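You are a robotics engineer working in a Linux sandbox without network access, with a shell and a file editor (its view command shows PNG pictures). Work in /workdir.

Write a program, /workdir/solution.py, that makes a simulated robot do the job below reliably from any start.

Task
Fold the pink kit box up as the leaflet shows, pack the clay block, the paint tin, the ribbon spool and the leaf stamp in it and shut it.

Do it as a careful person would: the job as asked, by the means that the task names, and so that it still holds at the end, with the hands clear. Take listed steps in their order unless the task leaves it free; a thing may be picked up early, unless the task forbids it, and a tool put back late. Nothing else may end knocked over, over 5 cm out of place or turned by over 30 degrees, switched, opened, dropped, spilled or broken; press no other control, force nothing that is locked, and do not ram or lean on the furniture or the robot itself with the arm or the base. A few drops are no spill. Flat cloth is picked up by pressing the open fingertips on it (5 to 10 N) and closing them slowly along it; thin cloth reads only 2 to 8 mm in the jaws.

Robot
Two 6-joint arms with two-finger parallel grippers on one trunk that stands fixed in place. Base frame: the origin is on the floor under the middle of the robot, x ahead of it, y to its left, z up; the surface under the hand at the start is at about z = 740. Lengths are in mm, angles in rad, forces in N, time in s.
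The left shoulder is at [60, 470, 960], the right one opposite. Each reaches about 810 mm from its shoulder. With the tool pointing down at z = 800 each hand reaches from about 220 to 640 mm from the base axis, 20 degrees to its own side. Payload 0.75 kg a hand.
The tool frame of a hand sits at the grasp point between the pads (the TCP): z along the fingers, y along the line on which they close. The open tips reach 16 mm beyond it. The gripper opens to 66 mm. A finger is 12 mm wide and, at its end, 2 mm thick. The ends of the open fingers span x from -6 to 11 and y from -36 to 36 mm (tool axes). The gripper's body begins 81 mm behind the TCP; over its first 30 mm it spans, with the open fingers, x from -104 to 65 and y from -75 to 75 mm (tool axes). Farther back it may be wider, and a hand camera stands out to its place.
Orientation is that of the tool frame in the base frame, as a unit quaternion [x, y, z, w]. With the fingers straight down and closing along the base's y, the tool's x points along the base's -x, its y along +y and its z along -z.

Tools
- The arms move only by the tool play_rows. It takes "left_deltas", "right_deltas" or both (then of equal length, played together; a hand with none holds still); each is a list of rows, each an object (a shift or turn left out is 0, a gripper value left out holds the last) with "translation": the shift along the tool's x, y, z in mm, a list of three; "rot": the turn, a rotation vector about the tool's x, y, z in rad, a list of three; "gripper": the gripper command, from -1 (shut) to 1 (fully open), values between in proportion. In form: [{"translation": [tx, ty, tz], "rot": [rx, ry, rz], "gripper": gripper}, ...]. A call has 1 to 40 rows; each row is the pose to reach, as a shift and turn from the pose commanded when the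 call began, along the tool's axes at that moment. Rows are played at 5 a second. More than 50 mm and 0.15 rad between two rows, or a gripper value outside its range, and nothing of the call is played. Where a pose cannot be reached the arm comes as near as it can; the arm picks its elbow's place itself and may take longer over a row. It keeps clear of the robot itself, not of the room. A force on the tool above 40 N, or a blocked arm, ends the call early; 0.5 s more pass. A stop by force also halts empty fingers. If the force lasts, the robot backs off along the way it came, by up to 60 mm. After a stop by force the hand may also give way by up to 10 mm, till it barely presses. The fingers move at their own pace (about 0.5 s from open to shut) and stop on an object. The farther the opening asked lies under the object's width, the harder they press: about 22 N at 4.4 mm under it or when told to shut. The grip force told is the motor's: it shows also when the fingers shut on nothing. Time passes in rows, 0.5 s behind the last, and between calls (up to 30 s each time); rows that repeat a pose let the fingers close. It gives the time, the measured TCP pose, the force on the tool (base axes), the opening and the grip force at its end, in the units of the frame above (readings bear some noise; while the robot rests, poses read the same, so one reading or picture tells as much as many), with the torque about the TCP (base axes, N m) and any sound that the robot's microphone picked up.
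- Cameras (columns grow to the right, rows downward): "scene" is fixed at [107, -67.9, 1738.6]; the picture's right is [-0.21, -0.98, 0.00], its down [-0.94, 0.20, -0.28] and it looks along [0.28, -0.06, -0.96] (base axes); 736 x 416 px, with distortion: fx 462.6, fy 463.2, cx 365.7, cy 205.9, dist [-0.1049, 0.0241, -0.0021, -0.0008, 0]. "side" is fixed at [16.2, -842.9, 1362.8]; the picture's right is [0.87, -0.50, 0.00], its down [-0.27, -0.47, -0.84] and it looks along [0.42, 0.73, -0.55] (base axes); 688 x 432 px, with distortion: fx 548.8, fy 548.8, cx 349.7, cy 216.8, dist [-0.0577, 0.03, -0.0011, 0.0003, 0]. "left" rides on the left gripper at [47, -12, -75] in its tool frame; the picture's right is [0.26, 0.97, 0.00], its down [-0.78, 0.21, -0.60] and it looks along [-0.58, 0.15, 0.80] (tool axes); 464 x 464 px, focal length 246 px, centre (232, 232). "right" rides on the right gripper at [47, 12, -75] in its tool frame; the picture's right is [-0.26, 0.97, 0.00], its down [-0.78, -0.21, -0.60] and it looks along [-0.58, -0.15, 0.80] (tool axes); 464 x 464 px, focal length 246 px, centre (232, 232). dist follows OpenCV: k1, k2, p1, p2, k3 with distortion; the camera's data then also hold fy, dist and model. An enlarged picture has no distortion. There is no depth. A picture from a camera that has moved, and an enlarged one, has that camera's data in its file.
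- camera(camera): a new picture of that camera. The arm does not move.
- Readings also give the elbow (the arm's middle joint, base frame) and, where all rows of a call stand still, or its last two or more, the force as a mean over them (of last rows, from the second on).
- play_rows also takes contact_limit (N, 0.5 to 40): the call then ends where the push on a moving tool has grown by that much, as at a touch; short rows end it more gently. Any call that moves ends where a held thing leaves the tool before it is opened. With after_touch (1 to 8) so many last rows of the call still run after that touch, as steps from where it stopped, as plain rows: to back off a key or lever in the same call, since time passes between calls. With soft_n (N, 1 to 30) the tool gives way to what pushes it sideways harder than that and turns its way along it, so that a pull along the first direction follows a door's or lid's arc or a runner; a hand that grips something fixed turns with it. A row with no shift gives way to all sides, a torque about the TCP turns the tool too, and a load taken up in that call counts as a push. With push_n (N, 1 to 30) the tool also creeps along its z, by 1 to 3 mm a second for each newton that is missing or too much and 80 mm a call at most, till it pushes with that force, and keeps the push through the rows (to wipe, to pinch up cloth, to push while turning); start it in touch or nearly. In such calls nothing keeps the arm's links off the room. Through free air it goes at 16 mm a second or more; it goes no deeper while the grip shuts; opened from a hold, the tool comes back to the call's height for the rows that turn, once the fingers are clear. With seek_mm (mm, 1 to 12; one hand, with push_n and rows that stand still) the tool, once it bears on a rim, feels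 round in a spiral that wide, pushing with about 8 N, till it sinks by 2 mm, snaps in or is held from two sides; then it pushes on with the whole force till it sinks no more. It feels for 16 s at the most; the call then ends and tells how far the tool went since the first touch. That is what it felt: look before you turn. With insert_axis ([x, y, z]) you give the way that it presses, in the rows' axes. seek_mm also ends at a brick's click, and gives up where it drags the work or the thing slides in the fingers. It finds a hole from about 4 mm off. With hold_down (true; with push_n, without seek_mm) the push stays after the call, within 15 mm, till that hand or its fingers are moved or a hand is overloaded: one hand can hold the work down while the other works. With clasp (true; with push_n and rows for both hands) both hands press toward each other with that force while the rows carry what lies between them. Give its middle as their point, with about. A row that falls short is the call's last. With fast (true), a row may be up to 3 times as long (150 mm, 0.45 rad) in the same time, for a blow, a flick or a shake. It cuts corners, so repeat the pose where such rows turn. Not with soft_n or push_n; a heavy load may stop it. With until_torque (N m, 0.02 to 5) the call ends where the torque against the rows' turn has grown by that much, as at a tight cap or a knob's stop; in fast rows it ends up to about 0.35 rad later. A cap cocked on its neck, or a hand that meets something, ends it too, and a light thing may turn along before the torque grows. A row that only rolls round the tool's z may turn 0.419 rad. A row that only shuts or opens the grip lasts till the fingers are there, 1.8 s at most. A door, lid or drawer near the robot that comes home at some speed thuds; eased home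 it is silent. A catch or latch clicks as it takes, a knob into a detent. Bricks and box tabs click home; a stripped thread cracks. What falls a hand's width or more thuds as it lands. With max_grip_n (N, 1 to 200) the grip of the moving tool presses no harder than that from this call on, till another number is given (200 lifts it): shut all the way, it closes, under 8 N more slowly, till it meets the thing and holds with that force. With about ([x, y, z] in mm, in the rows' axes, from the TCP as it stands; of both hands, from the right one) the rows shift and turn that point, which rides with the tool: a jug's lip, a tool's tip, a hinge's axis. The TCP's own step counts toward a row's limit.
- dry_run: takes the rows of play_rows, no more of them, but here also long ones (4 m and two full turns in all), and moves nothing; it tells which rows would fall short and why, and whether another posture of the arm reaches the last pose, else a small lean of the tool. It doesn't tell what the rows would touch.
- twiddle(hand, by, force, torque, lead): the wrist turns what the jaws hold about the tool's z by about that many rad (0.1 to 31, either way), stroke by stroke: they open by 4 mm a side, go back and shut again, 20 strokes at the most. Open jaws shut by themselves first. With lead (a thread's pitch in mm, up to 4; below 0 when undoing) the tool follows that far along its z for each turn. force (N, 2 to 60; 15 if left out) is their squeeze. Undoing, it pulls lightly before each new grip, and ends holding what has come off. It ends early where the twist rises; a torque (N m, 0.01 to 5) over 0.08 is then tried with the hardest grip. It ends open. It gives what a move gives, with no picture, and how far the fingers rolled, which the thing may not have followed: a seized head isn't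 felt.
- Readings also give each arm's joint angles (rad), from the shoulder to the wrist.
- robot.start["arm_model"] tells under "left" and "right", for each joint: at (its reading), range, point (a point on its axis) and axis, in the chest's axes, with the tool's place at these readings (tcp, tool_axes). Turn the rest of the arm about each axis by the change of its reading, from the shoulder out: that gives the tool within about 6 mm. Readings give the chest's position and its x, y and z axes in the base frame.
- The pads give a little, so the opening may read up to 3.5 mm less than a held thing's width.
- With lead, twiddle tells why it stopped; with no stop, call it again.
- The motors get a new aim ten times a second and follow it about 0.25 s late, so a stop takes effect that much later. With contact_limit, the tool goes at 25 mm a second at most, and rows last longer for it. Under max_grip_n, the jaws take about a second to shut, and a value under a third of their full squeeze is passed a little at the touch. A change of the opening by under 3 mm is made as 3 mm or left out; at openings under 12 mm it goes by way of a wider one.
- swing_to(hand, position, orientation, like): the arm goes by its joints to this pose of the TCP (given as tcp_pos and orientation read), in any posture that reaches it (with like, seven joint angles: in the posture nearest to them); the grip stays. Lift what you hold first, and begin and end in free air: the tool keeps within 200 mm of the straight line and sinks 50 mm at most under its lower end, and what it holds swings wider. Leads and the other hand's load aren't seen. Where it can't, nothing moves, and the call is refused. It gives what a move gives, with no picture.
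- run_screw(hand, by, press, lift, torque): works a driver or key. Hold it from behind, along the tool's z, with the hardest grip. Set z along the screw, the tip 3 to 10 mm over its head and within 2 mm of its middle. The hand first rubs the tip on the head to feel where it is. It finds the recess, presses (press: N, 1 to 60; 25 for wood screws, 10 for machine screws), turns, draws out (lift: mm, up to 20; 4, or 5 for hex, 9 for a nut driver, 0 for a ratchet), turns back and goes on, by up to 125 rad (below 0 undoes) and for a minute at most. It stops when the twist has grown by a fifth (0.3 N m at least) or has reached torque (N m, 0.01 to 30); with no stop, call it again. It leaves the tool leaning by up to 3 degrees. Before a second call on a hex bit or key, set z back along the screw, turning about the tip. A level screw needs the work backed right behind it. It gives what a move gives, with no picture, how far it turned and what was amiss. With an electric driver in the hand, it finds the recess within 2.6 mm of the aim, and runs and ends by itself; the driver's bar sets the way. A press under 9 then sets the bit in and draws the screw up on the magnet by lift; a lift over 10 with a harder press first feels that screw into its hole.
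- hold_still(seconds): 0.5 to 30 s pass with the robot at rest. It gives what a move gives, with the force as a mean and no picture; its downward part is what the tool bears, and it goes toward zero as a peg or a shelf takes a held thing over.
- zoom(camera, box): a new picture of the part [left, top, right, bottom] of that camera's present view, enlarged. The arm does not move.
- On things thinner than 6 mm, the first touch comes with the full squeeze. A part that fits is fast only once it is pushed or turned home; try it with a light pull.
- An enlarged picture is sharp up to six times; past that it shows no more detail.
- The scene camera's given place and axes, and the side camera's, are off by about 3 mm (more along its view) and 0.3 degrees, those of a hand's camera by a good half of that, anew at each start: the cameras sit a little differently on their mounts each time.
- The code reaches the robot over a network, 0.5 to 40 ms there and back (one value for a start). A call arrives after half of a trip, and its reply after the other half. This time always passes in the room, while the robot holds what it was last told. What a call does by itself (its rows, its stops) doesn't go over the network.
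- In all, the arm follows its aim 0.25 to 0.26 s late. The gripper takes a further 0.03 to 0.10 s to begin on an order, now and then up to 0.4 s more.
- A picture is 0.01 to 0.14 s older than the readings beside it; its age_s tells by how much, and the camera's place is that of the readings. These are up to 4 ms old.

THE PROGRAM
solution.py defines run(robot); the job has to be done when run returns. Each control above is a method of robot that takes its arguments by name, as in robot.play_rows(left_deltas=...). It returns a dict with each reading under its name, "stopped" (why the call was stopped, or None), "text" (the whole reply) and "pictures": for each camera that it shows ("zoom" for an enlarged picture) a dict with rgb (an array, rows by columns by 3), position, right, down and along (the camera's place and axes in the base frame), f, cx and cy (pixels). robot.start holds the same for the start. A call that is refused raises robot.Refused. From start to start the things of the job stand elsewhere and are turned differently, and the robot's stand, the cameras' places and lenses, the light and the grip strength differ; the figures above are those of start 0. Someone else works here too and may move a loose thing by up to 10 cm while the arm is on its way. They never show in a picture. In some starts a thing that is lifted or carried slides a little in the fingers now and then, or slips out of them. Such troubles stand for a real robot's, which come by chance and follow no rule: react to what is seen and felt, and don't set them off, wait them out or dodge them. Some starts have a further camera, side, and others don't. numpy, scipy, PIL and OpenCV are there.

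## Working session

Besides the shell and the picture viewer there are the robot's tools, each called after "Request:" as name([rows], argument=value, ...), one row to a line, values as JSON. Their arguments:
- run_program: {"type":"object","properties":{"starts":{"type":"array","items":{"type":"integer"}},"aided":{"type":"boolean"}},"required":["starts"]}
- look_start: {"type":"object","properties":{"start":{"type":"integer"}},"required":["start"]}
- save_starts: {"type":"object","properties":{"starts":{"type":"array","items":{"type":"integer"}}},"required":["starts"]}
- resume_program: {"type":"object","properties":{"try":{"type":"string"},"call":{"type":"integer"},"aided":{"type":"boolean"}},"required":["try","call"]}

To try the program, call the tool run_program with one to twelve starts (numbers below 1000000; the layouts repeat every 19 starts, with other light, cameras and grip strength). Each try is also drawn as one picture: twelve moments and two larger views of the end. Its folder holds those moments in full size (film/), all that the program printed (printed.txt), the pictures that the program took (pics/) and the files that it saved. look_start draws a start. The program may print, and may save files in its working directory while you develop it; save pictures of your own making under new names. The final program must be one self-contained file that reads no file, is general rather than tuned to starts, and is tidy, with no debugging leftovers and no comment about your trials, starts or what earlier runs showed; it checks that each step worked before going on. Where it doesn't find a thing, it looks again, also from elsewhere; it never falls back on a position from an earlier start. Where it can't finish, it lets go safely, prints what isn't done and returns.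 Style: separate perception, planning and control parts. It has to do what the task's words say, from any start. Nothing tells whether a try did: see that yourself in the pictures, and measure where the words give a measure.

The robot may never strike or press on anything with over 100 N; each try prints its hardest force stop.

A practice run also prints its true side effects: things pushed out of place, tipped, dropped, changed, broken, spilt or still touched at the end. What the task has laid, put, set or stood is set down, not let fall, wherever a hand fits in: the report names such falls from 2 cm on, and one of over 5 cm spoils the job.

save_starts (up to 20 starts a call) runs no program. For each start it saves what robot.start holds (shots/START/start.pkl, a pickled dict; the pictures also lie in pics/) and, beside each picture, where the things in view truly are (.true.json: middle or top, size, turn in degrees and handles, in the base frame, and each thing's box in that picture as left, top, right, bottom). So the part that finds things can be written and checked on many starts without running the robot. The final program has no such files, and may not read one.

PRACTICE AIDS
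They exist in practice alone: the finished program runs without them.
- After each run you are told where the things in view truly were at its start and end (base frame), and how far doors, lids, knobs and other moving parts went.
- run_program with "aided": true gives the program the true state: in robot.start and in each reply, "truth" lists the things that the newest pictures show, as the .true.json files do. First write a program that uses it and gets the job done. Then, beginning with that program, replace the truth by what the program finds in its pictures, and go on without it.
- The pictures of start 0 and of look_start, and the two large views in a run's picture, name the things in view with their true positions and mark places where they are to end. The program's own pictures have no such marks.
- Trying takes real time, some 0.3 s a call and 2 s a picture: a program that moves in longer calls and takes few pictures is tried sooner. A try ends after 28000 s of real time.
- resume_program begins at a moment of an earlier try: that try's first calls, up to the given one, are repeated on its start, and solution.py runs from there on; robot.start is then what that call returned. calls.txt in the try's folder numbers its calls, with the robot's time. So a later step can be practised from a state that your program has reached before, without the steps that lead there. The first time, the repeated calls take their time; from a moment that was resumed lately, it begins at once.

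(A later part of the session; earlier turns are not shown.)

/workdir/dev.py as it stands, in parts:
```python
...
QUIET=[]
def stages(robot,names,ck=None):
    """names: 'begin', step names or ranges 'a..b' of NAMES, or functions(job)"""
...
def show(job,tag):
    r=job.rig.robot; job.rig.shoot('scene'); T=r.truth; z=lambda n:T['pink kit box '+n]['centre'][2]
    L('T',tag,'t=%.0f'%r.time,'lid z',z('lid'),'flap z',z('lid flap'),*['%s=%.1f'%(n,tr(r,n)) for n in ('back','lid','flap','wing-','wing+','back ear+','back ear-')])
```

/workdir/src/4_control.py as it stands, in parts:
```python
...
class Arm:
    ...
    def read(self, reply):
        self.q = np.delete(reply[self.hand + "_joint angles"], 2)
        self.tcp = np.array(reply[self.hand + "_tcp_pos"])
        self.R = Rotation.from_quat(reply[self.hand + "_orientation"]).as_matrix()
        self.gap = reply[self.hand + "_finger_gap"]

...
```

```bash
cd /workdir && cat > solution.py <<'EOF'
exec(open('/workdir/dev.py').read())
QUIET.append(1)
def run(robot):
    job=stages(robot,['begin','side-..shut']); show(job,'end')
EOF
cat tl.sh; cat src/3_belief.py
```

```text
grep "${1:-^T\|^look}" $(ls -d /workdir/runs/*${2} | tail -1)/log.txt | sed 's/  */ /g' | cut -c1-${3:-150}


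def table_grid(middle, reach, spacing, z):
    """A square of points at the level z; rows run along x and columns along y."""
    offsets = np.arange(-round(reach / spacing), round(reach / spacing) + 1) * spacing
    return np.stack(np.meshgrid(middle[0] + offsets, middle[1] + offsets, [z], indexing="ij"), -1)[:, :, 0]


TABLE_MIDDLE = on_table(250, 380)


def find_box(view, box):
    """Search the whole table for a box that is folded like this one."""
    spacing, half = 4.0, 95
    grid = table_grid(TABLE_MIDDLE, 620, spacing, TABLE_Z)
    evidence = view.sample(view.pink.astype(np.float32) - view.green, grid)
    best = (-np.inf, box)
    for yaw in range(0, 360, 4):
        shape = np.zeros((2 * half + 1,) * 2, np.float32)
        for outline in box.moved(box.x, box.y, yaw).outlines().values():
            shadow = view.origin + (outline - view.origin) * (TABLE_Z - view.origin[2]) / (outline - view.origin)[:, 2:]
            cv2.fillPoly(shape, [np.round((shadow - box.origin)[:, 1::-1] / spacing + half).astype(np.int32)], 1.0)
        _, score, _, (column, row) = cv2.minMaxLoc(cv2.matchTemplate(evidence, shape, cv2.TM_CCORR))
        if score > best[0]:
            best = (score, box.moved(*grid[row + half, column + half, :2], yaw))
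    return best[1]


# ---- the things and the leaflet in a picture

PINK = (2.37, 1.52, 1.9)  # the card's colour as a multiple of the table's
LIKE = 0.75               # the likeness from which a thing counts as found


def balanced(view):
    """The picture's colours as multiples of the table's, with the pink card made to look like table."""
    if view.green.sum() + view.pink.sum() < 2000:
        raise Trouble("a picture shows neither the table nor the box")
    colours = view.smooth / np.median(np.vstack([view.smooth[view.green], view.smooth[view.pink] / PINK]), 0)
    colours[view.pink] = 1.0
    colours[colours.max(2) < 0.8] = 0.8
    return colours.astype(np.float32)


def drawing(kind, yaw, spacing):
    """A thing's top, with a strip of table around it."""
    local = table_grid((0, 0), np.hypot(*kind.size[:2]) / 2 + 4 - 3 * kind.round, spacing, 0.0) @ turn(UP, yaw)
    picture = np.ones(local.shape, np.float32)
    for shape, length, width, offset, colour in kind.patches:
        x, y = np.abs(local[..., 0]), np.abs(local[..., 1] - offset)
        outside = (np.maximum(x - length / 2, y - width / 2) if shape == "box"
                   else (np.hypot(x / length, y / width) - 0.5) * width)
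        cover = np.clip(0.5 - outside / max(spacing, 2), 0, 1)[..., None]
        picture += cover * (colour - picture)
    return picture


def find_thing(view, name, middle, reach, floor):
    """The best likeness of a thing within reach of a point, and how like it is, up to 1."""
    kind, colours = KINDS[name], balanced(view)
    yaws = np.arange(0, 360, 12)
    for spacing in (3.0, 1.0):
        grid = table_grid(middle, reach + max(kind.size), spacing, floor + kind.size[2])
        top_view, found = view.sample(colours, grid, outside=1.0), []
        for yaw in [0] if kind.round else yaws:
            pattern = drawing(kind, yaw, spacing)
            scores = cv2.matchTemplate(top_view, pattern, cv2.TM_CCOEFF_NORMED)
            gain = cv2.matchTemplate(top_view, pattern, cv2.TM_CCOEFF) / (pattern.var((0, 1)).sum() * len(pattern) ** 2)
            _, score, _, (column, row) = cv2.minMaxLoc(scores * np.clip(gain / 0.45, 0, 1))
            found.append((score, yaw, *grid[row + len(pattern) // 2, column + len(pattern) // 2, :2]))
        score, yaw, *middle = max(found)
        reach, yaws = 0, yaw + np.arange(-10, 11, 2)
    return Thing(name, np.array([*middle, floor]), yaw), score


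def find_leaflet(view):
    """Points on the leaflet, which leans back from its foot line; none where it is not seen."""
    grid = table_grid(TABLE_MIDDLE, 520, 4.0, TABLE_Z)
    colours = view.sample(balanced(view), grid)
    paper = (colours.min(2) > 1.35) & (grid @ ALONG < WALL - 40) & (grid @ ACROSS > TABLE_EDGE + 200)
    labels, count = ndimage.label(ndimage.binary_opening(ndimage.binary_fill_holes(paper), iterations=2))
    sizes = np.bincount(labels.ravel(), minlength=2)
    if count == 0 or sizes[1:].max() < 1000:
        return NOTHING
    shadow = grid[labels == 1 + sizes[1:].argmax()]
    backs = [turn(UP, angle) @ ACROSS for angle in np.arange(-30, 30.5, 0.5)]
    back = max(backs, key=lambda way: np.sum(shadow @ way < np.min(shadow @ way) + 16))
    foot = shadow[shadow @ back < np.min(shadow @ back) + 16]
    side = np.cross(UP, back)
    corner = TABLE_Z * UP + np.min(foot @ back) * back + np.max(foot @ side) * side
    rise = np.cos(LEAFLET_LEAN) * UP + np.sin(LEAFLET_LEAN) * back
    return np.array([corner - a * side + b * rise for a in range(-6, 430, 12) for b in range(0, 301, 12)])


# ---- what all pictures so far have shown

def hand_error(hand, q, faults):
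    """How a hand truly stands against its reading: a shift, and a turn about the TCP.

    The faults are the joints' zero offsets, the sag of shoulder and elbow, and a fixed shift and turn.
    """
    read = forward(hand, q)
    sag = -faults[6:8] * read.jacobian[2, 1:3] / 500
    true = forward(hand, q + faults[:6] + np.r_[0, sag, 0, 0, 0])
    return np.r_[true.tcp - read.tcp, rotvec(true.R @ read.R.T)] + faults[8:]


class Belief:
    """One Gaussian over the arms' faults, the cameras' mounts, and the box's place and folds."""

    ARM = np.r_[np.radians([1.3, 0.6, 0.6, 4, 1.5, 4, 0.4, 0.4]), 3, 3, 3, np.radians([0.4] * 3)]
    HAND_MOUNT = np.r_[1.8, 1.8, 1.8, np.radians([0.2] * 3)]
    SCENE_MOUNT = np.r_[3, 3, 6, np.radians([0.3] * 3)]
    NOISE = {"scene": np.r_[0.5, 0.5, 0.5, np.radians([0.02] * 3)],
             **dict.fromkeys(HANDS, np.r_[0.8, 0.8, 0.8, np.radians([0.15] * 3)])}

    def __init__(self):
        spreads = {"left": self.ARM, "right": self.ARM, "left camera": self.HAND_MOUNT,
                   "right camera": self.HAND_MOUNT, "scene camera": self.SCENE_MOUNT,
                   "box": np.ones(3), **{name: [0.2] for name in PANELS}}
        ends = np.cumsum([len(spread) for spread in spreads.values()])
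        self.index = {key: np.arange(end - len(spread), end) for (key, spread), end in zip(spreads.items(), ends)}
        self.mean = np.zeros(ends[-1])
        self.cov = np.diag(np.concatenate(list(spreads.values())) ** 2)

    def reset(self, key, value, spread):
        index = self.index[key]
        self.mean[index] = value
        self.cov[index], self.cov[:, index] = 0.0, 0.0
        self.cov[index, index] = np.square(spread)

    def loosen(self, key, spread):
        self.cov[self.index[key], self.index[key]] += np.square(spread)

    def spread(self, key):
        return np.sqrt(self.cov[self.index[key], self.index[key]])

    @property
    def box(self):
        return Box(*self.mean[self.index["box"]], {name: self.mean[self.index[name][0]] for name in PANELS})

    def hand_error(self, hand, q):
        return hand_error(hand, q, self.mean[self.index[hand]])

    def camera_error(self, camera, q, state):
        mount = state[self.index[camera + " camera"]]
        if camera not in HANDS:
            return mount
        return hand_error(camera, q, state[self.index[camera]]) + (mount.reshape(2, 3) @ forward(camera, q).R.T).ravel()

    def corrected(self, shot):
        return shot.view.shifted(shot.pivot, self.camera_error(shot.camera, shot.q, self.mean))

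    def observe(self, shot):
        """Learn from the box's outline in a picture, if that fits. Gives the fit."""
        loose = [name for name in PANELS if self.spread(name)[0] > 0.5]
        index = np.concatenate([self.index[key] for key in ["box"] + loose])

        def unknowns(state):
            return np.r_[self.camera_error(shot.camera, shot.q, state), state[index]]

        expected, angles = unknowns(self.mean), self.box.angles
        H = np.column_stack([(unknowns(self.mean + step) - expected) / 1e-4 for step in np.eye(len(self.mean)) * 1e-4])
        prior = H @ self.cov @ H.T + np.diag(np.r_[self.NOISE[shot.camera], [0.01] * 3, [0.7] * len(loose)] ** 2)

        def place(values):
            values = expected + values
            return Box(*values[6:9], angles | dict(zip(loose, values[9:]))), shot.view.shifted(shot.pivot, values[:6])

        fit = fit_outline(shot.view, place, prior)
        if fit.good:
            gain = self.cov @ H.T @ np.linalg.inv(prior)
            self.mean += gain @ fit.values
            self.cov -= gain @ (prior - np.linalg.inv(np.linalg.inv(prior) + fit.information)) @ gain.T
        return fit

    def choose(self, shots, guesses):
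        """Go on with the guess about the folds that explains the pictures best, the first of equal ones.

        Says whether the box fitted in all the pictures.
        """
        trials = []
        for folds in guesses:
            trial = copy.deepcopy(self)
            for name, angle in folds.items():
                trial.reset(name, angle, 12)
            fitted = [trial.observe(shot).good for shot in shots]
            cost = sum(np.log(misfit(trial.corrected(shot), trial.box) + 100) for shot in shots)
            trials.append((cost + 0.03 * bool(trials), all(fitted), trial))
        _, fitted, trial = min(trials, key=lambda entry: entry[0])
        self.mean, self.cov = trial.mean, trial.cov
        return fitted


Shot = namedtuple("Shot", "camera view q pivot")  # a view, with the joints and TCP as read if it is a hand's


class Scene:
    """What is known of the table: the box, the four things and the leaflet."""

    def __init__(self):
        self.belief, self.leaflet = Belief(), NOTHING
        self.loose, self.packed = {}, {}  # the things outside the tray, and those in it in the box's axes
        self.expect(Box(*TABLE_MIDDLE[:2], 0), 0.1)

    @property
    def box(self):
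        return self.belief.box

    @property
    def things(self):
        box = self.box
        return self.loose | {name: Thing(name, box.at(*thing.foot), thing.yaw + box.yaw) for name, thing in self.packed.items()}

    def forget(self, name):
        self.loose.pop(name, None)
        self.packed.pop(name, None)

    def note(self, thing):
        box = self.box
        self.forget(thing.name)
        if box.angles["inner"] > 80 and box.room_left(thing) > 0:
            self.packed[thing.name] = Thing(thing.name, box.local(thing.foot), thing.yaw - box.yaw)
        else:
            self.loose[thing.name] = thing

    def expect(self, box, spread):
        self.belief.reset("box", [box.x, box.y, box.yaw], [spread, spread, spread / 3])

    def obstacles(self, without=None):
        return np.vstack([self.leaflet] + [thing.cloud() for name, thing in self.things.items() if name != without])

    def take_in(self, shot, guesses):
        """Learn from a picture of the whole table. Says whether the box was found."""
        for _ in range(2):
            if self.belief.choose([shot], guesses):
                view = self.belief.corrected(shot)
                if not len(self.leaflet):
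                    self.leaflet = find_leaflet(view)
                self.note_things(view, TABLE_MIDDLE, 400)
                return True
            self.expect(find_box(self.belief.corrected(shot), self.box), 8)
        return False

    def note_things(self, view, middle, reach):
        """Find each thing where it was, or else within reach of a point. One that is hidden keeps its place."""
        lost = [name for name in KINDS if name not in self.things]
        for name, thing in self.things.items():
            seen, likeness = find_thing(view, name, thing.foot, 9, thing.foot[2])
            if likeness > LIKE:
                self.note(seen)
                continue
            lost.append(name)
            covered = name in self.packed and self.box.angles["back"] + self.box.angles["lid"] > 60
            if not covered and view.sample(view.pink | view.green, thing.cloud()).mean() > 0.7:
                self.forget(name)
        for seen, likeness in sorted((find_thing(view, name, middle, reach, TABLE_Z) for name in lost), key=lambda f: -f[1]):
            others = [thing for name, thing in self.things.items() if name != seen.name]
            if likeness > LIKE and all(np.linalg.norm(seen.foot - other.foot) > 30 for other in others):
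                self.note(seen._replace(foot=np.r_[seen.foot[:2], self.box.floor(seen.foot)]))

    def shows(self, shot, folds):
        """Whether a picture shows these creases bent about so far, rather than lying as they did."""
        view, box = self.belief.corrected(shot), self.box

        def least(parts):
            return min(misfit(view, box.bent({name: box.angles[name] + part * (angle - box.angles[name])
                                              for name, angle in folds.items()})) for part in parts)

        return least((0.6, 0.8, 1.0, 1.2)) < 1.05 * least((0.0, 0.15, 0.3))
```

Request:
run_program(starts=[0,1,3,4,5,6], aided=true)

```text
start 0: the program ran to its end; ended at 698 s after 343 calls; force stops 0; side effects: none; picture: runs/059_start0/film.png
truly, at the start (base frame, mm): pink kit box middle [307.0, -155.0, 741.0], turned 125.0 degrees; clay block middle [428.0, 95.0, 749.0], turned -58.0 degrees; pink kit box inside top [306.0, -156.0, 743.0], turned 125.0 degrees; paint tin middle [523.0, 59.0, 749.0], turned -125.0 degrees; ribbon spool middle [555.0, -169.0, 749.0], turned -138.0 degrees; leaf stamp middle [591.0, -82.0, 749.0], turned -108.0 degrees; pink kit box right front ear middle [339.0, 3.0, 741.0], turned to -0.0 degrees (shut 90.0, open 0.0); pink kit box wall top middle [424.0, -72.0, 741.0], turned to -0.0 degrees (shut 90.0, open 0.0); pink kit box inner wall middle [446.0, -56.0, 741.0], turned to 0.0 degrees (shut 90.0, open 0.0); pink kit box front wall middle [402.0, -88.0, 741.0], turned to -0.0 degrees (shut 90.0, open 0.0); pink kit box right side middle [243.0, -65.0, 741.0], turned to 0.0 degrees (shut 90.0, open 0.0); pink kit box left side middle [371.0, -245.0, 741.0], turned to 0.0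 degrees (shut 90.0, open 0.0); pink kit box left back ear middle [277.0, -312.0, 741.0], turned to 0.0 degrees (shut 90.0, open 0.0); leaflet middle [588.0, -376.0, 873.0], turned -126.0 degrees; pink kit box left front ear middle [467.0, -177.0, 741.0], turned to -0.0 degrees (shut 90.0, open 0.0); pink kit box back wall middle [213.0, -222.0, 741.0], turned to -0.0 degrees (shut 90.0, open 0.0)
truly, at the end (base frame, mm): pink kit box middle [509.0, 72.0, 742.0], turned 145.0 degrees; clay block middle [520.0, 262.0, 749.0], turned -178.0 degrees; pink kit box inside top [508.0, 70.0, 743.0], turned 145.0 degrees; paint tin middle [587.0, 192.0, 749.0], turned -64.0 degrees; ribbon spool middle [555.0, -169.0, 749.0], turned -138.0 degrees; leaf stamp middle [638.0, -84.0, 749.0], turned -91.0 degrees; pink kit box right side middle [438.0, 121.0, 766.0], turned to 89.1 degrees (shut 90.0, open 0.0); pink kit box right front ear middle [512.0, 177.0, 766.0], turned to 89.6 degrees (shut 90.0, open 0.0); pink kit box wall top middle [559.0, 144.0, 790.0], turned to 88.3 degrees (shut 90.0, open 0.0); pink kit box right back ear middle [410.0, 34.0, 766.0], turned to 92.7 degrees (shut 90.0, open 0.0); pink kit box inner wall middle [557.0, 141.0, 766.0], turned to 90.9 degrees (shut 90.0, open 0.0); pink kit box front wall middle [561.0, 147.0, 766.0], turned to 89.4 degrees (shut 90.0, open 0.0); pink kit box lid flap middle [319.0, -201.0, 742.0], turned to 1.1 degrees (shut 90.0, open 0.0); leaflet middle [588.0, -376.0, 873.0], turned -126.0 degrees; pink kit box left front ear middle [607.0, 111.0, 766.0], turned to 89.6 degrees (shut 90.0, open 0.0); pink kit box left lid wing middle [449.0, -166.0, 760.0], turned to 76.7 degrees (shut 90.0, open 0.0)
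truly, parts that move: pink kit box right front ear turns from 90 (shut) to 0 (open) degrees: -0 at the start, -0 to 96.9 on the way, 89.6 at the end; pink kit box wall top turns from 90 (shut) to 0 (open) degrees: -0 at the start, -0 to 97.7 on the way, 88.3 at the end; pink kit box inner wall turns from 90 (shut) to 0 (open) degrees: 0 at the start, 0 to 107.1 on the way, 90.9 at the end; pink kit box front wall turns from 90 (shut) to 0 (open) degrees: -0 at the start, -0.1 to 93.9 on the way, 89.4 at the end; pink kit box right side turns from 90 (shut) to 0 (open) degrees: 0 at the start, 0 to 127.2 on the way, 89.1 at the end; pink kit box left side turns from 90 (shut) to 0 (open) degrees: 0 at the start, 0 to 134.8 on the way, 89.1 at the end; pink kit box left back ear turns from 90 (shut) to 0 (open) degrees: 0 at the start, -1.1 to 172 on the way, 98.3 at the end; pink kit box left front ear turns from 90 (shut) to 0 (open) degrees: -0 at the start, -1.1 to 98.6 on the way, 89.6 at the end
setting the leaf stamp aside: the leaf stamp is not in the grip
folding the left-hand front ear: the left hand does not see the box where it lay
folding the right-hand wing did not work
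FAILED in wing- #342 t=697 box [406.9 308.4] 55.2 err [-3.2 -2.3  0.2] wing-=77/77

start 1: the program ran to its end; ended at 337 s after 159 calls; force stops 0; side effects: none; picture: runs/059_start1/film.png
truly, at the start (base frame, mm): pink kit box middle [297.0, -95.0, 741.0], turned 149.0 degrees; clay block middle [437.0, 120.0, 749.0], turned -75.0 degrees; pink kit box inside top [296.0, -96.0, 743.0], turned 149.0 degrees; paint tin middle [510.0, 2.0, 749.0], turned -108.0 degrees; ribbon spool middle [503.0, -208.0, 749.0], turned -155.0 degrees; leaf stamp middle [590.0, -127.0, 749.0], turned -83.0 degrees; pink kit box wall top middle [371.0, 28.0, 741.0], turned to -0.0 degrees (shut 90.0, open 0.0); pink kit box inner wall middle [385.0, 51.0, 741.0], turned to 0.0 degrees (shut 90.0, open 0.0); pink kit box front wall middle [357.0, 4.0, 741.0], turned to -0.0 degrees (shut 90.0, open 0.0); pink kit box right front ear middle [263.0, 63.0, 741.0], turned to -0.0 degrees (shut 90.0, open 0.0); pink kit box left front ear middle [452.0, -52.0, 741.0], turned to -0.0 degrees (shut 90.0, open 0.0); pink kit box right side middle [202.0, -37.0, 741.0], turned to 0.0 degrees (shut 90.0, open 0.0); pink kit box left back ear middle [331.0, -251.0, 741.0], turned to 0.0 degrees (shut 90.0, open 0.0); pink kit box left side middle [391.0, -152.0, 741.0], turned to 0.0 degrees (shut 90.0, open 0.0); pink kit box back wall middle [236.0, -194.0, 741.0], turned to -0.0 degrees (shut 90.0, open 0.0); pink kit box left lid wing middle [263.0, -343.0, 741.0], turned to 0.0 degrees (shut 90.0, open 0.0)
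truly, at the end (base frame, mm): pink kit box middle [376.0, -107.0, 741.0], turned 138.0 degrees; clay block middle [516.0, 264.0, 749.0], turned -104.0 degrees; pink kit box inside top [375.0, -108.0, 743.0], turned 138.0 degrees; paint tin middle [573.0, 200.0, 749.0], turned -89.0 degrees; ribbon spool middle [537.0, -219.0, 749.0], turned -155.0 degrees; leaf stamp middle [590.0, -127.0, 749.0], turned -83.0 degrees; pink kit box left lid wing middle [297.0, -345.0, 742.0], turned to 0.1 degrees (shut 90.0, open 0.0); leaflet middle [444.0, -499.0, 873.0], turned -137.0 degrees; pink kit box lid middle [225.0, -275.0, 742.0], turned to -0.2 degrees (shut 90.0, open 0.0); pink kit box lid flap middle [154.0, -354.0, 742.0], turned to 0.0 degrees (shut 90.0, open 0.0); pink kit box left back ear middle [372.0, -258.0, 763.0], turned to -1.2 degrees (shut 90.0, open 0.0); pink kit box right front ear middle [382.0, 45.0, 763.0], turned to 0.1 degrees (shut 90.0, open 0.0); pink kit box back wall middle [298.0, -193.0, 742.0], turned to 0.2 degrees (shut 90.0, open 0.0); pink kit box right lid wing middle [148.0, -210.0, 742.0], turned to 0.0 degrees (shut 90.0, open 0.0); pink kit box right back ear middle [227.0, -128.0, 763.0], turned to 0.2 degrees (shut 90.0, open 0.0); pink kit box left side middle [448.0, -172.0, 763.0], turned to 63.0 degrees (shut 90.0, open 0.0)
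truly, parts that move: pink kit box wall top turns from 90 (shut) to 0 (open) degrees: -0 at the start, -0 to 1.3 on the way, 1.1 at the end; pink kit box inner wall turns from 90 (shut) to 0 (open) degrees: 0 at the start, 0 to 0 on the way, -0 at the end; pink kit box front wall turns from 90 (shut) to 0 (open) degrees: -0 at the start, -0.1 to 0.3 on the way, 0.1 at the end; pink kit box right front ear turns from 90 (shut) to 0 (open) degrees: -0 at the start, -0 to 0.1 on the way, 0.1 at the end; pink kit box left front ear turns from 90 (shut) to 0 (open) degrees: -0 at the start, -6.4 to 64.8 on the way, 64.8 at the end; pink kit box right side turns from 90 (shut) to 0 (open) degrees: 0 at the start, 0 to 128.5 on the way, 63.1 at the end; pink kit box left back ear turns from 90 (shut) to 0 (open) degrees: 0 at the start, -6.3 to 0.2 on the way, -1.2 at the end; pink kit box left side turns from 90 (shut) to 0 (open) degrees: 0 at the start, 0 to 137.3 on the way, 63 at the end
setting the paint tin aside: a move ended early: stopped in row 6 (left hand): the held thing left the tool; the commanded pose is now the measured one
folding the left-hand front ear: the left hand does not see the box where it lay
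folding the left-hand front ear: the left hand does not see the box where it lay
folding the left-hand front ear: the left hand does not see the box where it lay
folding the left-hand front ear: the left hand does not see the box where it lay
folding the left-hand front ear did not work
FAILED in fear+ #158 t=336 box [188.4 342.7] 47.8 err [-0.5 -2.1 -0.2] frontE-=65/65

start 3: the program ran to its end; ended at 213 s after 107 calls; force stops 0; side effects: none; picture: runs/059_start3/film.png
truly, at the start (base frame, mm): pink kit box middle [279.0, -139.0, 741.0], turned 154.0 degrees; clay block middle [431.0, 75.0, 749.0], turned -44.0 degrees; pink kit box inside top [278.0, -140.0, 743.0], turned 154.0 degrees; paint tin middle [527.0, 82.0, 749.0], turned -170.0 degrees; ribbon spool middle [533.0, -130.0, 749.0], turned -141.0 degrees; leaf stamp middle [554.0, -14.0, 749.0], turned -136.0 degrees; pink kit box left side middle [378.0, -188.0, 741.0], turned to 0.0 degrees (shut 90.0, open 0.0); pink kit box left front ear middle [430.0, -82.0, 741.0], turned to -0.0 degrees (shut 90.0, open 0.0); pink kit box left back ear middle [327.0, -291.0, 741.0], turned to 0.0 degrees (shut 90.0, open 0.0); pink kit box front wall middle [330.0, -35.0, 741.0], turned to -0.0 degrees (shut 90.0, open 0.0); pink kit box inner wall middle [355.0, 14.0, 741.0], turned to 0.0 degrees (shut 90.0, open 0.0); pink kit box back wall middle [228.0, -242.0, 741.0], turned to -0.0 degrees (shut 90.0, open 0.0); pink kit box wall top middle [343.0, -10.0, 741.0], turned to -0.0 degrees (shut 90.0, open 0.0); pink kit box right front ear middle [232.0, 16.0, 741.0], turned to -0.0 degrees (shut 90.0, open 0.0); pink kit box right side middle [180.0, -90.0, 741.0],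 turned to 0.0 degrees (shut 90.0, open 0.0); pink kit box left lid wing middle [268.0, -389.0, 741.0], turned to 0.0 degrees (shut 90.0, open 0.0)
truly, at the end (base frame, mm): pink kit box middle [279.0, -139.0, 741.0], turned 154.0 degrees; clay block middle [516.0, 261.0, 749.0], turned -104.0 degrees; pink kit box inside top [278.0, -140.0, 743.0], turned 154.0 degrees; paint tin middle [574.0, 204.0, 749.0], turned -110.0 degrees; ribbon spool middle [518.0, -269.0, 749.0], turned -141.0 degrees; leaf stamp middle [576.0, -209.0, 749.0], turned 163.0 degrees; pink kit box left lid wing middle [268.0, -389.0, 741.0], turned to 0.0 degrees (shut 90.0, open 0.0); pink kit box lid middle [179.0, -341.0, 741.0], turned to 0.0 degrees (shut 90.0, open 0.0); leaflet middle [418.0, -536.0, 873.0], turned -145.0 degrees; pink kit box left back ear middle [327.0, -291.0, 741.0], turned to 0.0 degrees (shut 90.0, open 0.0); pink kit box back wall middle [228.0, -242.0, 741.0], turned to -0.0 degrees (shut 90.0, open 0.0); pink kit box lid flap middle [132.0, -436.0, 741.0], turned to 0.0 degrees (shut 90.0, open 0.0); pink kit box inner wall middle [355.0, 14.0, 741.0], turned to 0.0 degrees (shut 90.0, open 0.0); pink kit box left side middle [378.0, -188.0, 741.0], turned to 0.0 degrees (shut 90.0, open 0.0); pink kit box right front ear middle [232.0, 16.0, 741.0], turned to -0.0 degrees (shut 90.0, open 0.0); pink kit box wall top middle [343.0, -10.0, 741.0], turned to -0.0 degrees (shut 90.0, open 0.0)
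truly, parts that move: pink kit box left side turns from 90 (shut) to 0 (open) degrees: 0 at the start, 0 to 0 on the way, 0 at the end; pink kit box left front ear turns from 90 (shut) to 0 (open) degrees: -0 at the start, -0 to -0 on the way, -0 at the end; pink kit box left back ear turns from 90 (shut) to 0 (open) degrees: 0 at the start, 0 to 0 on the way, 0 at the end; pink kit box front wall turns from 90 (shut) to 0 (open) degrees: -0 at the start, -0 to -0 on the way, -0 at the end; pink kit box inner wall turns from 90 (shut) to 0 (open) degrees: 0 at the start, 0 to 0 on the way, 0 at the end; pink kit box back wall turns from 90 (shut) to 0 (open) degrees: -0 at the start, -0 to -0 on the way, -0 at the end; pink kit box wall top turns from 90 (shut) to 0 (open) degrees: -0 at the start, -0 to -0 on the way, -0 at the end; pink kit box right front ear turns from 90 (shut) to 0 (open) degrees: -0 at the start, -0 to -0 on the way, -0 at the end
raising the right-hand wall: the left hand does not see the box where it lay
raising the right-hand wall: the left hand does not see the box where it lay
raising the right-hand wall: the left hand does not see the box where it lay
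raising the right-hand wall: the left hand does not see the box where it lay
raising the right-hand wall did not work
FAILED in side- #106 t=212 box [ 96.8 295.5] 63.6 err [-1.6 -1.5 -0.4]

start 4: the program ran to its end; ended at 568 s after 302 calls; force stops 0; side effects: none; picture: runs/059_start4/film.png
truly, at the start (base frame, mm): pink kit box middle [283.0, -152.0, 741.0], turned 130.0 degrees; clay block middle [516.0, 105.0, 749.0], turned -56.0 degrees; pink kit box inside top [282.0, -153.0, 743.0], turned 130.0 degrees; paint tin middle [486.0, -10.0, 749.0], turned -144.0 degrees; ribbon spool middle [528.0, -137.0, 749.0], turned -140.0 degrees; leaf stamp middle [625.0, -89.0, 749.0], turned -121.0 degrees; leaflet middle [467.0, -459.0, 873.0], turned -134.0 degrees; pink kit box left side middle [353.0, -237.0, 741.0], turned to 0.0 degrees (shut 90.0, open 0.0); pink kit box left front ear middle [444.0, -162.0, 741.0], turned to -0.0 degrees (shut 90.0, open 0.0); pink kit box left back ear middle [265.0, -311.0, 741.0], turned to 0.0 degrees (shut 90.0, open 0.0); pink kit box right front ear middle [303.0, 8.0, 741.0], turned to -0.0 degrees (shut 90.0, open 0.0); pink kit box front wall middle [372.0, -78.0, 741.0], turned to -0.0 degrees (shut 90.0, open 0.0); pink kit box wall top middle [393.0, -61.0, 741.0], turned to -0.0 degrees (shut 90.0, open 0.0); pink kit box inner wall middle [414.0, -44.0, 741.0], turned to 0.0 degrees (shut 90.0, open 0.0); pink kit box back wall middle [194.0, -226.0, 741.0], turned to -0.0 degrees (shut 90.0, open 0.0); pink kit box right side middle [212.0, -67.0, 741.0], turned to 0.0 degrees (shut 90.0, open 0.0)
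truly, at the end (base frame, mm): pink kit box middle [368.0, -46.0, 742.0], turned 134.0 degrees; clay block middle [577.0, 230.0, 749.0], turned 4.0 degrees; pink kit box inside top [367.0, -47.0, 743.0], turned 134.0 degrees; paint tin middle [600.0, -190.0, 749.0], turned -174.0 degrees; ribbon spool middle [531.0, -205.0, 749.0], turned 129.0 degrees; leaf stamp middle [625.0, -89.0, 749.0], turned -121.0 degrees; pink kit box left lid wing middle [273.0, -277.0, 742.0], turned to 0.1 degrees (shut 90.0, open 0.0); leaflet middle [467.0, -459.0, 873.0], turned -134.0 degrees; pink kit box right front ear middle [392.0, 57.0, 766.0], turned to 89.6 degrees (shut 90.0, open 0.0); pink kit box lid flap middle [129.0, -276.0, 742.0], turned to 0.0 degrees (shut 90.0, open 0.0); pink kit box right side middle [308.0, 17.0, 766.0], turned to 88.2 degrees (shut 90.0, open 0.0); pink kit box left back ear middle [346.0, -189.0, 766.0], turned to -1.2 degrees (shut 90.0, open 0.0); pink kit box lid middle [205.0, -202.0, 741.0], turned to 0.1 degrees (shut 90.0, open 0.0); pink kit box wall top middle [432.0, 16.0, 791.0], turned to 70.4 degrees (shut 90.0, open 0.0); pink kit box front wall middle [435.0, 18.0, 766.0], turned to 89.5 degrees (shut 90.0, open 0.0); pink kit box inner wall middle [429.0, 12.0, 768.0], turned to 105.1 degrees (shut 90.0, open 0.0)
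truly, parts that move: pink kit box left side turns from 90 (shut) to 0 (open) degrees: 0 at the start, 0 to 135.4 on the way, 88.3 at the end; pink kit box left front ear turns from 90 (shut) to 0 (open) degrees: -0 at the start, -2.7 to 100 on the way, 89.6 at the end; pink kit box left back ear turns from 90 (shut) to 0 (open) degrees: 0 at the start, -2.7 to 0.2 on the way, -1.2 at the end; pink kit box right front ear turns from 90 (shut) to 0 (open) degrees: -0 at the start, -0 to 98.4 on the way, 89.6 at the end; pink kit box front wall turns from 90 (shut) to 0 (open) degrees: -0 at the start, -0.1 to 94.6 on the way, 89.5 at the end; pink kit box wall top turns from 90 (shut) to 0 (open) degrees: -0 at the start, -0 to 98.3 on the way, 70.4 at the end; pink kit box inner wall turns from 90 (shut) to 0 (open) degrees: 0 at the start, 0 to 109 on the way, 105.1 at the end; pink kit box back wall turns from 90 (shut) to 0 (open) degrees: -0 at the start, -0.2 to 1.4 on the way, -0.1 at the end
folding the left-hand front ear: the left hand does not see the box where it lay
rolling the front wall over did not work
FAILED in roll #301 t=567 box [230.4 294.7] 43.4 err [ 3.4  0.5 -0.6] front=88/90 top=75/70 inner=104/105 side+=87/88 side-=91/88 frontE+=90/90 frontE-=90/90

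start 5: the program ran to its end; ended at 291 s after 143 calls; force stops 0; side effects: none; picture: runs/059_start5/film.png
truly, at the start (base frame, mm): pink kit box middle [331.0, -135.0, 741.0], turned 140.0 degrees; clay block middle [491.0, 110.0, 749.0], turned -37.0 degrees; pink kit box inside top [330.0, -136.0, 743.0], turned 140.0 degrees; paint tin middle [553.0, 53.0, 749.0], turned -134.0 degrees; ribbon spool middle [524.0, -193.0, 749.0], turned -118.0 degrees; leaf stamp middle [597.0, -105.0, 749.0], turned -106.0 degrees; pink kit box right front ear middle [323.0, 27.0, 741.0], turned to -0.0 degrees (shut 90.0, open 0.0); pink kit box inner wall middle [441.0, -5.0, 741.0], turned to 0.0 degrees (shut 90.0, open 0.0); pink kit box wall top middle [423.0, -26.0, 741.0], turned to -0.0 degrees (shut 90.0, open 0.0); pink kit box front wall middle [406.0, -46.0, 741.0], turned to -0.0 degrees (shut 90.0, open 0.0); pink kit box right side middle [246.0, -63.0, 741.0], turned to 0.0 degrees (shut 90.0, open 0.0); leaflet middle [489.0, -474.0, 873.0], turned -128.0 degrees; pink kit box left back ear middle [340.0, -294.0, 741.0], turned to 0.0 degrees (shut 90.0, open 0.0); pink kit box left side middle [415.0, -206.0, 741.0], turned to 0.0 degrees (shut 90.0, open 0.0); pink kit box left front ear middle [491.0, -117.0, 741.0], turned to -0.0 degrees (shut 90.0, open 0.0); pink kit box back wall middle [256.0, -223.0, 741.0], turned to -0.0 degrees (shut 90.0, open 0.0)
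truly, at the end (base frame, mm): pink kit box middle [374.0, -104.0, 741.0], turned 136.0 degrees; clay block middle [518.0, 254.0, 749.0], turned -93.0 degrees; pink kit box inside top [373.0, -105.0, 743.0], turned 136.0 degrees; paint tin middle [586.0, 189.0, 749.0], turned -104.0 degrees; ribbon spool middle [553.0, -191.0, 749.0], turned -118.0 degrees; leaf stamp middle [597.0, -105.0, 749.0], turned -106.0 degrees; pink kit box left lid wing middle [286.0, -338.0, 742.0], turned to 0.1 degrees (shut 90.0, open 0.0); pink kit box lid middle [216.0, -266.0, 741.0], turned to -0.0 degrees (shut 90.0, open 0.0); pink kit box left back ear middle [362.0, -254.0, 763.0], turned to -1.3 degrees (shut 90.0, open 0.0); pink kit box lid flap middle [142.0, -341.0, 742.0], turned to 0.0 degrees (shut 90.0, open 0.0); leaflet middle [489.0, -474.0, 873.0], turned -128.0 degrees; pink kit box right front ear middle [388.0, 48.0, 763.0], turned to 0.1 degrees (shut 90.0, open 0.0); pink kit box back wall middle [293.0, -187.0, 741.0], turned to 0.0 degrees (shut 90.0, open 0.0); pink kit box right lid wing middle [142.0, -197.0, 742.0], turned to 0.0 degrees (shut 90.0, open 0.0); pink kit box right back ear middle [225.0, -119.0, 763.0], turned to 0.3 degrees (shut 90.0, open 0.0); pink kit box left side middle [443.0, -171.0, 764.0], turned to 67.6 degrees (shut 90.0, open 0.0)
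truly, parts that move: pink kit box right front ear turns from 90 (shut) to 0 (open) degrees: -0 at the start, -0 to 0.1 on the way, 0.1 at the end; pink kit box inner wall turns from 90 (shut) to 0 (open) degrees: 0 at the start, 0 to 0.6 on the way, 0.4 at the end; pink kit box wall top turns from 90 (shut) to 0 (open) degrees: -0 at the start, -0.5 to 1.2 on the way, -0.5 at the end; pink kit box front wall turns from 90 (shut) to 0 (open) degrees: -0 at the start, -0.1 to 0.1 on the way, 0.1 at the end; pink kit box right side turns from 90 (shut) to 0 (open) degrees: 0 at the start, 0 to 127.1 on the way, 64.6 at the end; pink kit box left back ear turns from 90 (shut) to 0 (open) degrees: 0 at the start, -1.4 to 0.5 on the way, -1.3 at the end; pink kit box left side turns from 90 (shut) to 0 (open) degrees: 0 at the start, 0 to 135.2 on the way, 67.6 at the end; pink kit box left front ear turns from 90 (shut) to 0 (open) degrees: -0 at the start, -1.3 to 0.1 on the way, -1.3 at the end
setting the clay block aside: the clay block is not in the grip
folding the right-hand front ear: the two hands find no room for this step
folding the right-hand front ear: the left hand does not see the box where it lay
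folding the right-hand front ear: the left hand does not see the box where it lay
folding the right-hand front ear: the left hand does not see the box where it lay
folding the right-hand front ear did not work
FAILED in fear- #142 t=290 box [193.2 334. ] 45.5 err [-1.2  4.4 -0.5]

start 6: the program ran to its end; ended at 579 s after 322 calls; force stops 0; side effects: none; picture: runs/059_start6/film.png
truly, at the start (base frame, mm): pink kit box middle [301.0, -93.0, 741.0], turned 125.0 degrees; clay block middle [422.0, 122.0, 749.0], turned -45.0 degrees; pink kit box inside top [300.0, -94.0, 743.0], turned 125.0 degrees; paint tin middle [507.0, 63.0, 749.0], turned -158.0 degrees; ribbon spool middle [435.0, -231.0, 749.0], turned -169.0 degrees; leaf stamp middle [621.0, -104.0, 749.0], turned -129.0 degrees; pink kit box left side middle [365.0, -183.0, 741.0], turned to 0.0 degrees (shut 90.0, open 0.0); pink kit box left back ear middle [271.0, -250.0, 741.0], turned to 0.0 degrees (shut 90.0, open 0.0); pink kit box left front ear middle [461.0, -116.0, 741.0], turned to -0.0 degrees (shut 90.0, open 0.0); pink kit box back wall middle [206.0, -160.0, 741.0], turned to -0.0 degrees (shut 90.0, open 0.0); pink kit box front wall middle [396.0, -26.0, 741.0], turned to -0.0 degrees (shut 90.0, open 0.0); pink kit box right front ear middle [333.0, 65.0, 741.0], turned to -0.0 degrees (shut 90.0, open 0.0); pink kit box wall top middle [418.0, -10.0, 741.0], turned to -0.0 degrees (shut 90.0, open 0.0); pink kit box right side middle [237.0, -3.0, 741.0], turned to 0.0 degrees (shut 90.0, open 0.0); leaflet middle [490.0, -468.0, 873.0], turned -142.0 degrees; pink kit box inner wall middle [440.0, 5.0, 741.0], turned to 0.0 degrees (shut 90.0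, open 0.0)
truly, at the end (base frame, mm): pink kit box middle [375.0, -50.0, 742.0], turned 132.0 degrees; clay block middle [519.0, 256.0, 749.0], turned -104.0 degrees; pink kit box inside top [374.0, -51.0, 743.0], turned 132.0 degrees; paint tin middle [573.0, 197.0, 749.0], turned -127.0 degrees; ribbon spool middle [473.0, -280.0, 749.0], turned -169.0 degrees; leaf stamp middle [621.0, -104.0, 749.0], turned -129.0 degrees; pink kit box left lid wing middle [273.0, -279.0, 742.0], turned to 0.0 degrees (shut 90.0, open 0.0); pink kit box right front ear middle [402.0, 52.0, 766.0], turned to 89.6 degrees (shut 90.0, open 0.0); leaflet middle [490.0, -468.0, 873.0], turned -142.0 degrees; pink kit box lid flap middle [129.0, -273.0, 742.0], turned to 0.0 degrees (shut 90.0, open 0.0); pink kit box left back ear middle [349.0, -193.0, 766.0], turned to -1.1 degrees (shut 90.0, open 0.0); pink kit box right side middle [317.0, 14.0, 766.0], turned to 88.2 degrees (shut 90.0, open 0.0); pink kit box lid middle [208.0, -202.0, 741.0], turned to 0.1 degrees (shut 90.0, open 0.0); pink kit box wall top middle [441.0, 9.0, 791.0], turned to 70.6 degrees (shut 90.0, open 0.0); pink kit box front wall middle [444.0, 11.0, 766.0], turned to 89.4 degrees (shut 90.0, open 0.0); pink kit box inner wall middle [437.0, 6.0, 768.0], turned to 104.0 degrees (shut 90.0, open 0.0)
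truly, parts that move: pink kit box left side turns from 90 (shut) to 0 (open) degrees: 0 at the start, 0 to 135.3 on the way, 88.2 at the end; pink kit box left back ear turns from 90 (shut) to 0 (open) degrees: 0 at the start, -1.3 to 0.2 on the way, -1.1 at the end; pink kit box left front ear turns from 90 (shut) to 0 (open) degrees: -0 at the start, -1.3 to 95.4 on the way, 89.6 at the end; pink kit box back wall turns from 90 (shut) to 0 (open) degrees: -0 at the start, -0.2 to 1.3 on the way, -0.2 at the end; pink kit box front wall turns from 90 (shut) to 0 (open) degrees: -0 at the start, -0.1 to 93.1 on the way, 89.4 at the end; pink kit box right front ear turns from 90 (shut) to 0 (open) degrees: -0 at the start, -0.2 to 95.8 on the way, 89.6 at the end; pink kit box wall top turns from 90 (shut) to 0 (open) degrees: -0 at the start, -0.5 to 97.7 on the way, 70.6 at the end; pink kit box right side turns from 90 (shut) to 0 (open) degrees: 0 at the start, 0 to 131.7 on the way, 88.2 at the end
folding the left-hand front ear: the left hand does not see the box where it lay
folding the left-hand front ear: the left hand does not see the box where it lay
rolling the front wall over did not work
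FAILED in roll #321 t=578 box [236.4 300.3] 42.3 err [4.5 4.8 0.3] front=96/89 top=80/71 inner=108/104 side+=88/88 side-=86/88 frontE+=90/90 frontE-=91/90
```

```bash
cd /workdir && cat src/2_vision.py; for s in 0 1 3 4 5 6; do echo == $s; grep -n "^look.*POOR" runs/059_start$s/log.txt | sed 's/  */ /g' | cut -c1-170 | head -5; done
```

```text
# ====================================================================== perception


class View:
    """A picture with its camera, and the pixels sorted into pink card and green table."""

    def __init__(self, picture):
        self.rgb = picture["rgb"]
        self.origin = np.array(picture["position"], float)
        self.axes = np.column_stack([picture["right"], picture["down"], picture["along"]])
        self.focal = np.array([picture["f"], picture.get("fy") or picture["f"]])
        self.centre = np.array([picture["cx"], picture["cy"]])
        self.dist = np.zeros(5) if picture.get("dist") is None else np.array(picture["dist"], float)
        self.smooth = cv2.GaussianBlur(self.rgb.astype(np.float32), (0, 0), 0.9)
        red, green, blue = np.moveaxis(np.log(self.smooth + 3), 2, 0)
        magenta, bright = red + blue - 2 * green, self.smooth.max(2)
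        self.pink = (magenta > 0.17) & (red - green > 0.2) & (bright > 50)
        self.green = (magenta < -0.14) & (red - green < 0.06) & (blue - green < -0.05) & (bright > 30)

    def shifted(self, pivot, error):
        """The same picture with its camera moved by an error: a shift, and a turn about the pivot."""
        view, R = copy.copy(self), spin(error[3:])
        view.origin, view.axes = pivot + error[:3] + R @ (self.origin - pivot), R @ self.axes
        return view

    def project(self, points):
        d = (np.asarray(points) - self.origin) @ self.axes
        xy = d[..., :2] / np.maximum(d[..., 2:], 1.0)
        if self.dist.any():
            k1, k2, p1, p2, k3 = self.dist
            x, y = xy[..., 0], xy[..., 1]
            r2 = np.minimum(x * x + y * y, 1.2)
            g = 1 + r2 * (k1 + r2 * (k2 + r2 * k3))
            xy = np.stack([x * g + 2 * p1 * x * y + p2 * (r2 + 2 * x * x),
                           y * g + p1 * (r2 + 2 * y * y) + 2 * p2 * x * y], -1)
        return self.centre + self.focal * xy

    def depth(self, points):
        return (np.asarray(points) - self.origin) @ self.axes[:, 2]

    def hit(self, pixels, z):
        """Where the rays through these pixels meet the level z."""
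        xy = (np.asarray(pixels, float).reshape(-1, 2) - self.centre) / self.focal
        if self.dist.any():
            xy = cv2.undistortPoints(xy[:, None], np.eye(3), self.dist)[:, 0]
        rays = np.c_[xy, np.ones(len(xy))] @ self.axes.T
        return self.origin + rays * ((z - self.origin[2]) / np.minimum(rays[:, 2:], -1e-3))

    def sample(self, layer, points, outside=0):
        """The values of an image layer at points of the room."""
        pixel = np.floor(self.project(points)).astype(int)
        size = np.array(layer.shape[1::-1])
        seen = np.all((pixel >= 0) & (pixel < size), -1) & (self.depth(points) > 10)
        pixel = np.clip(pixel, 0, size - 1)
        values = layer[pixel[..., 1], pixel[..., 0]]
        values[~seen] = outside
        return values

    def card_edges(self):
        """Pixels where pink card ends over the table, and the normals there."""
        red = self.smooth[..., 0] - self.smooth[..., 1]
        kernel = np.ones((7, 7), np.uint8)
        level = red - (cv2.dilate(red, kernel) + cv2.erode(red, kernel)) / 2
        near = ((ndimage.distance_transform_edt(~self.pink) < 2.5)
                & (ndimage.distance_transform_edt(~self.green) < 5))
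        points = []
        for step in ((0, 1), (1, 0)):
            here = level[:level.shape[0] - step[0], :level.shape[1] - step[1]]
            there = level[step[0]:, step[1]:]
            crossing = (here * there < 0) & (np.abs(here - there) > 3) & near[step[0]:, step[1]:]
            part = here[crossing] / (here[crossing] - there[crossing])
            points.append(np.argwhere(crossing) + part[:, None] * step)
        points = np.vstack(points)
        index = tuple(np.round(points).astype(int).T)
        slope = np.stack([cv2.Sobel(red, -1, 1, 0, ksize=5)[index], cv2.Sobel(red, -1, 0, 1, ksize=5)[index]], 1)
        return points[:, ::-1] + 0.5, -slope / (np.linalg.norm(slope, axis=1, keepdims=True) + 1e-6)


# ---- the box in a picture

def rim_samples(outline, spacing=2.0):
    """Points along a panel's outline, with the directions out of the panel."""
    following = np.roll(outline, -1, 0)
    sense = np.sign(np.sum(outline[:, 0] * following[:, 1] - outline[:, 1] * following[:, 0]))
    points, normals = [], []
    for a, b in zip(outline, following):
        count = max(1, int(np.linalg.norm(b - a) / spacing))
        points += [a + (b - a) * (i + 0.5) / count for i in range(count)]
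        normals += [sense * unit([b[1] - a[1], a[0] - b[0]])] * count
    return np.c_[points, np.zeros(len(points))], np.c_[normals, np.zeros(len(points))]


RIMS = {name: rim_samples(panel.outline) for name, panel in PANELS.items()}
SLOTS = [np.array([(83, 29.5 * s), (87.5, 29.5 * s), (87.5, 66 * s), (83, 66 * s)]) for s in (1, -1)]


def shown_faces(view, box):
    """For each panel: its frame, and the height in the card of the face that the camera sees."""
    return {name: (R, t, CARD if (view.origin - t) @ R[:, 2] > CARD / 2 else 0.0)
            for name, (R, t) in box.frames().items()}


def silhouette(view, box):
    mask = np.zeros(view.pink.shape, np.uint8)
    for name, (R, t, face) in shown_faces(view, box).items():
        points = (RIMS[name][0] + face * UP) @ R.T + t
        points = points[view.depth(points) > 15]
        if len(points) > 2:
            pixels = np.clip(view.project(points), -5000, 5000)
            cv2.fillPoly(mask, [np.round((pixels - 0.5) * 16).astype(np.int32)], 1, shift=4)
    return mask


def misfit(view, box):
    """How many pixels show table where this box would be, or card where it would not."""
    card = silhouette(view, box) > 0
    return np.sum(card & view.green) + np.sum(~card & view.pink)


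def contour(view, box):
    """The rim points that make up the box's outline: {panel: (points, tangents)} on the flat blank."""
    mask, found = silhouette(view, box), {}
    size = np.array(mask.shape[::-1])
    for name, (R, t, face) in shown_faces(view, box).items():
        flat, normals = RIMS[name][0] + face * UP, RIMS[name][1]
        tangents = np.cross(UP, normals) * (1 if face else -1)
        points = flat @ R.T + t
        pixels, outward = edge_in_picture(view, points, tangents @ R.T)
        probe = np.floor(pixels + 2.5 * outward).astype(int)
        keep = np.all((probe > -40) & (probe < size + 40), 1) & (view.depth(points) > 30)
        probe = np.clip(probe, 0, size - 1)
        keep &= mask[probe[:, 1], probe[:, 0]] == 0
        if keep.any():
            found[name] = (flat[keep], tangents[keep])
    return found


def edge_in_picture(view, points, tangents):
    pixels = view.project(points)
    along = view.project(points + 0.5 * tangents) - pixels
    along /= np.linalg.norm(along, axis=1, keepdims=True) + 1e-9
    return pixels, along[:, ::-1] * [-1, 1]


class Fit(namedtuple("Fit", "values information matched share surprise")):
    @property
    def good(self):
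        return self.matched > 80 and self.share > 0.55 and self.surprise < 10


def fit_outline(view, place, prior, scales=(14, 9, 5, 3, 2, 1.2, 0.9, 0.9)):
    """Bring the box's outline onto the card's edges in the picture.

    place(values) gives the box and the camera's view for a vector of unknowns, which start
    at zero with the covariance `prior`. Gives the values, the information that the picture
    holds on them, the number of matched edge pixels, their share of all, and how many
    standard deviations the values lie from zero.
    """
    edges, edge_normals = view.card_edges()
    values, sigma = np.zeros(len(prior)), np.sqrt(np.diag(prior))
    stiffness = np.linalg.inv(prior)

    def rim(values, outline):
        box, seen = place(values)
        frames = box.frames()
        return edge_in_picture(seen, np.vstack([p @ frames[n][0].T + frames[n][1] for n, (p, _) in outline.items()]),
                               np.vstack([d @ frames[n][0].T for n, (_, d) in outline.items()]))

    for scale in scales:
        box, seen = place(values)
        outline = contour(seen, box)
        if not outline or len(edges) < 20:
            return Fit(values * 0, stiffness * 0, 0, 0.0, 0.0)
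        pixels, normals = rim(values, outline)
        slopes = np.stack([np.sum((rim(values + step, outline)[0] - pixels) * normals, 1) / step.sum()
                           for step in np.diag(sigma * 0.02)], 1)
        tree = cKDTree(np.c_[pixels, normals * (2 * scale + 3)])
        distance, nearest = tree.query(np.c_[edges, edge_normals * (2 * scale + 3)])
        offset, A = np.sum((edges - pixels[nearest]) * normals[nearest], 1), slopes[nearest]
        close, change = distance < 4 * scale + 4, np.zeros(len(values))
        for _ in range(4):
            miss = offset - A @ change
            weight = close / (1 + (miss / scale) ** 2) ** 2 / 12
            information = A.T @ (A * weight[:, None])
            change = np.linalg.solve(information + stiffness, A.T @ (weight * offset) - stiffness @ values)
        values = values + change
    matched = int(np.sum(close & (np.abs(miss) < 1.3)))
    return Fit(values, information, matched, matched / len(edges), np.sqrt(values @ stiffness @ values))

== 0
212:look left 356 0.55 sur 0.4 [ 0. -0.1 -0.1] [-0. 0. 0.] [-0.2 0.1 0. 0.3 -0. 0.5] POOR
== 1
230:look left 331 0.48 sur 1.0 [-0.7 0.7 -0. ] [-0.1 0. -0.1] [ 0.6 0.1 -0.1 0.1 -0. -4.1] POOR
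255:look left 341 0.52 sur 0.9 [-0.6 0.4 -0.2] [-0. 0.1 -0. ] [ 0.4 0.3 -0.1 0. -0. 1.4 -3.6] POOR
280:look left 330 0.48 sur 0.9 [-0.5 0.5 -0.3] [-0. 0.1 -0. ] [ 0.5 0.2 -0.1 -0. -0. 0.1 0.2] POOR
305:look left 339 0.49 sur 0.8 [-0.5 0.4 -0.2] [-0. 0. -0.] [ 0.5 0.2 -0.1 -0. -0. 0.9 0.1] POOR
== 3
114:look left 329 0.55 sur 0.4 [-0.2 0.3 0.1] [ 0. -0. -0.] [ 0.3 -0.2 -0. ] POOR
144:look left 316 0.52 sur 0.5 [-0.1 -0. 0.2] [-0. -0.1 -0. ] [ 0.2 -0. -0. -0.3] POOR
174:look left 317 0.52 sur 0.5 [-0.2 -0. 0.2] [-0. -0.1 -0. ] [ 0.2 -0.1 -0. -0.3] POOR
204:look left 301 0.5 sur 0.5 [-0.1 -0.1 0.2] [-0. -0. -0.] [ 0.3 0.1 -0. -0.3] POOR
== 4
214:look left 366 0.49 sur 2.2 [0.5 0.1 0.8] [-0.2 -0.1 0.1] [-0.4 -0.5 0. 0.3 -0.4 5. ] POOR
== 5
231:look left 216 0.47 sur 0.5 [-0.2 0.1 0.1] [-0. -0. -0.] [ 0.3 0.1 -0. 0.3 0. ] POOR
259:look left 215 0.46 sur 0.7 [-0.3 -0.1 0.3] [-0. -0. 0.] [ 0.3 0.2 -0. 0.2 0. 0.5] POOR
287:look left 223 0.48 sur 0.6 [-0.3 0.1 0.2] [-0. -0. -0.] [ 0.4 0. -0. 0. 0.5] POOR
== 6
232:look left 374 0.48 sur 2.1 [ 0. 0.2 -0.2] [0. 0. 0.] [-0. 0.1 -0. 0.1 -0.4 7.9] POOR
257:look left 393 0.51 sur 0.6 [-0.2 0.3 -0.3] [ 0. 0. -0.] [ 0.1 -0. -0. -0. 0. 0.3] POOR
```

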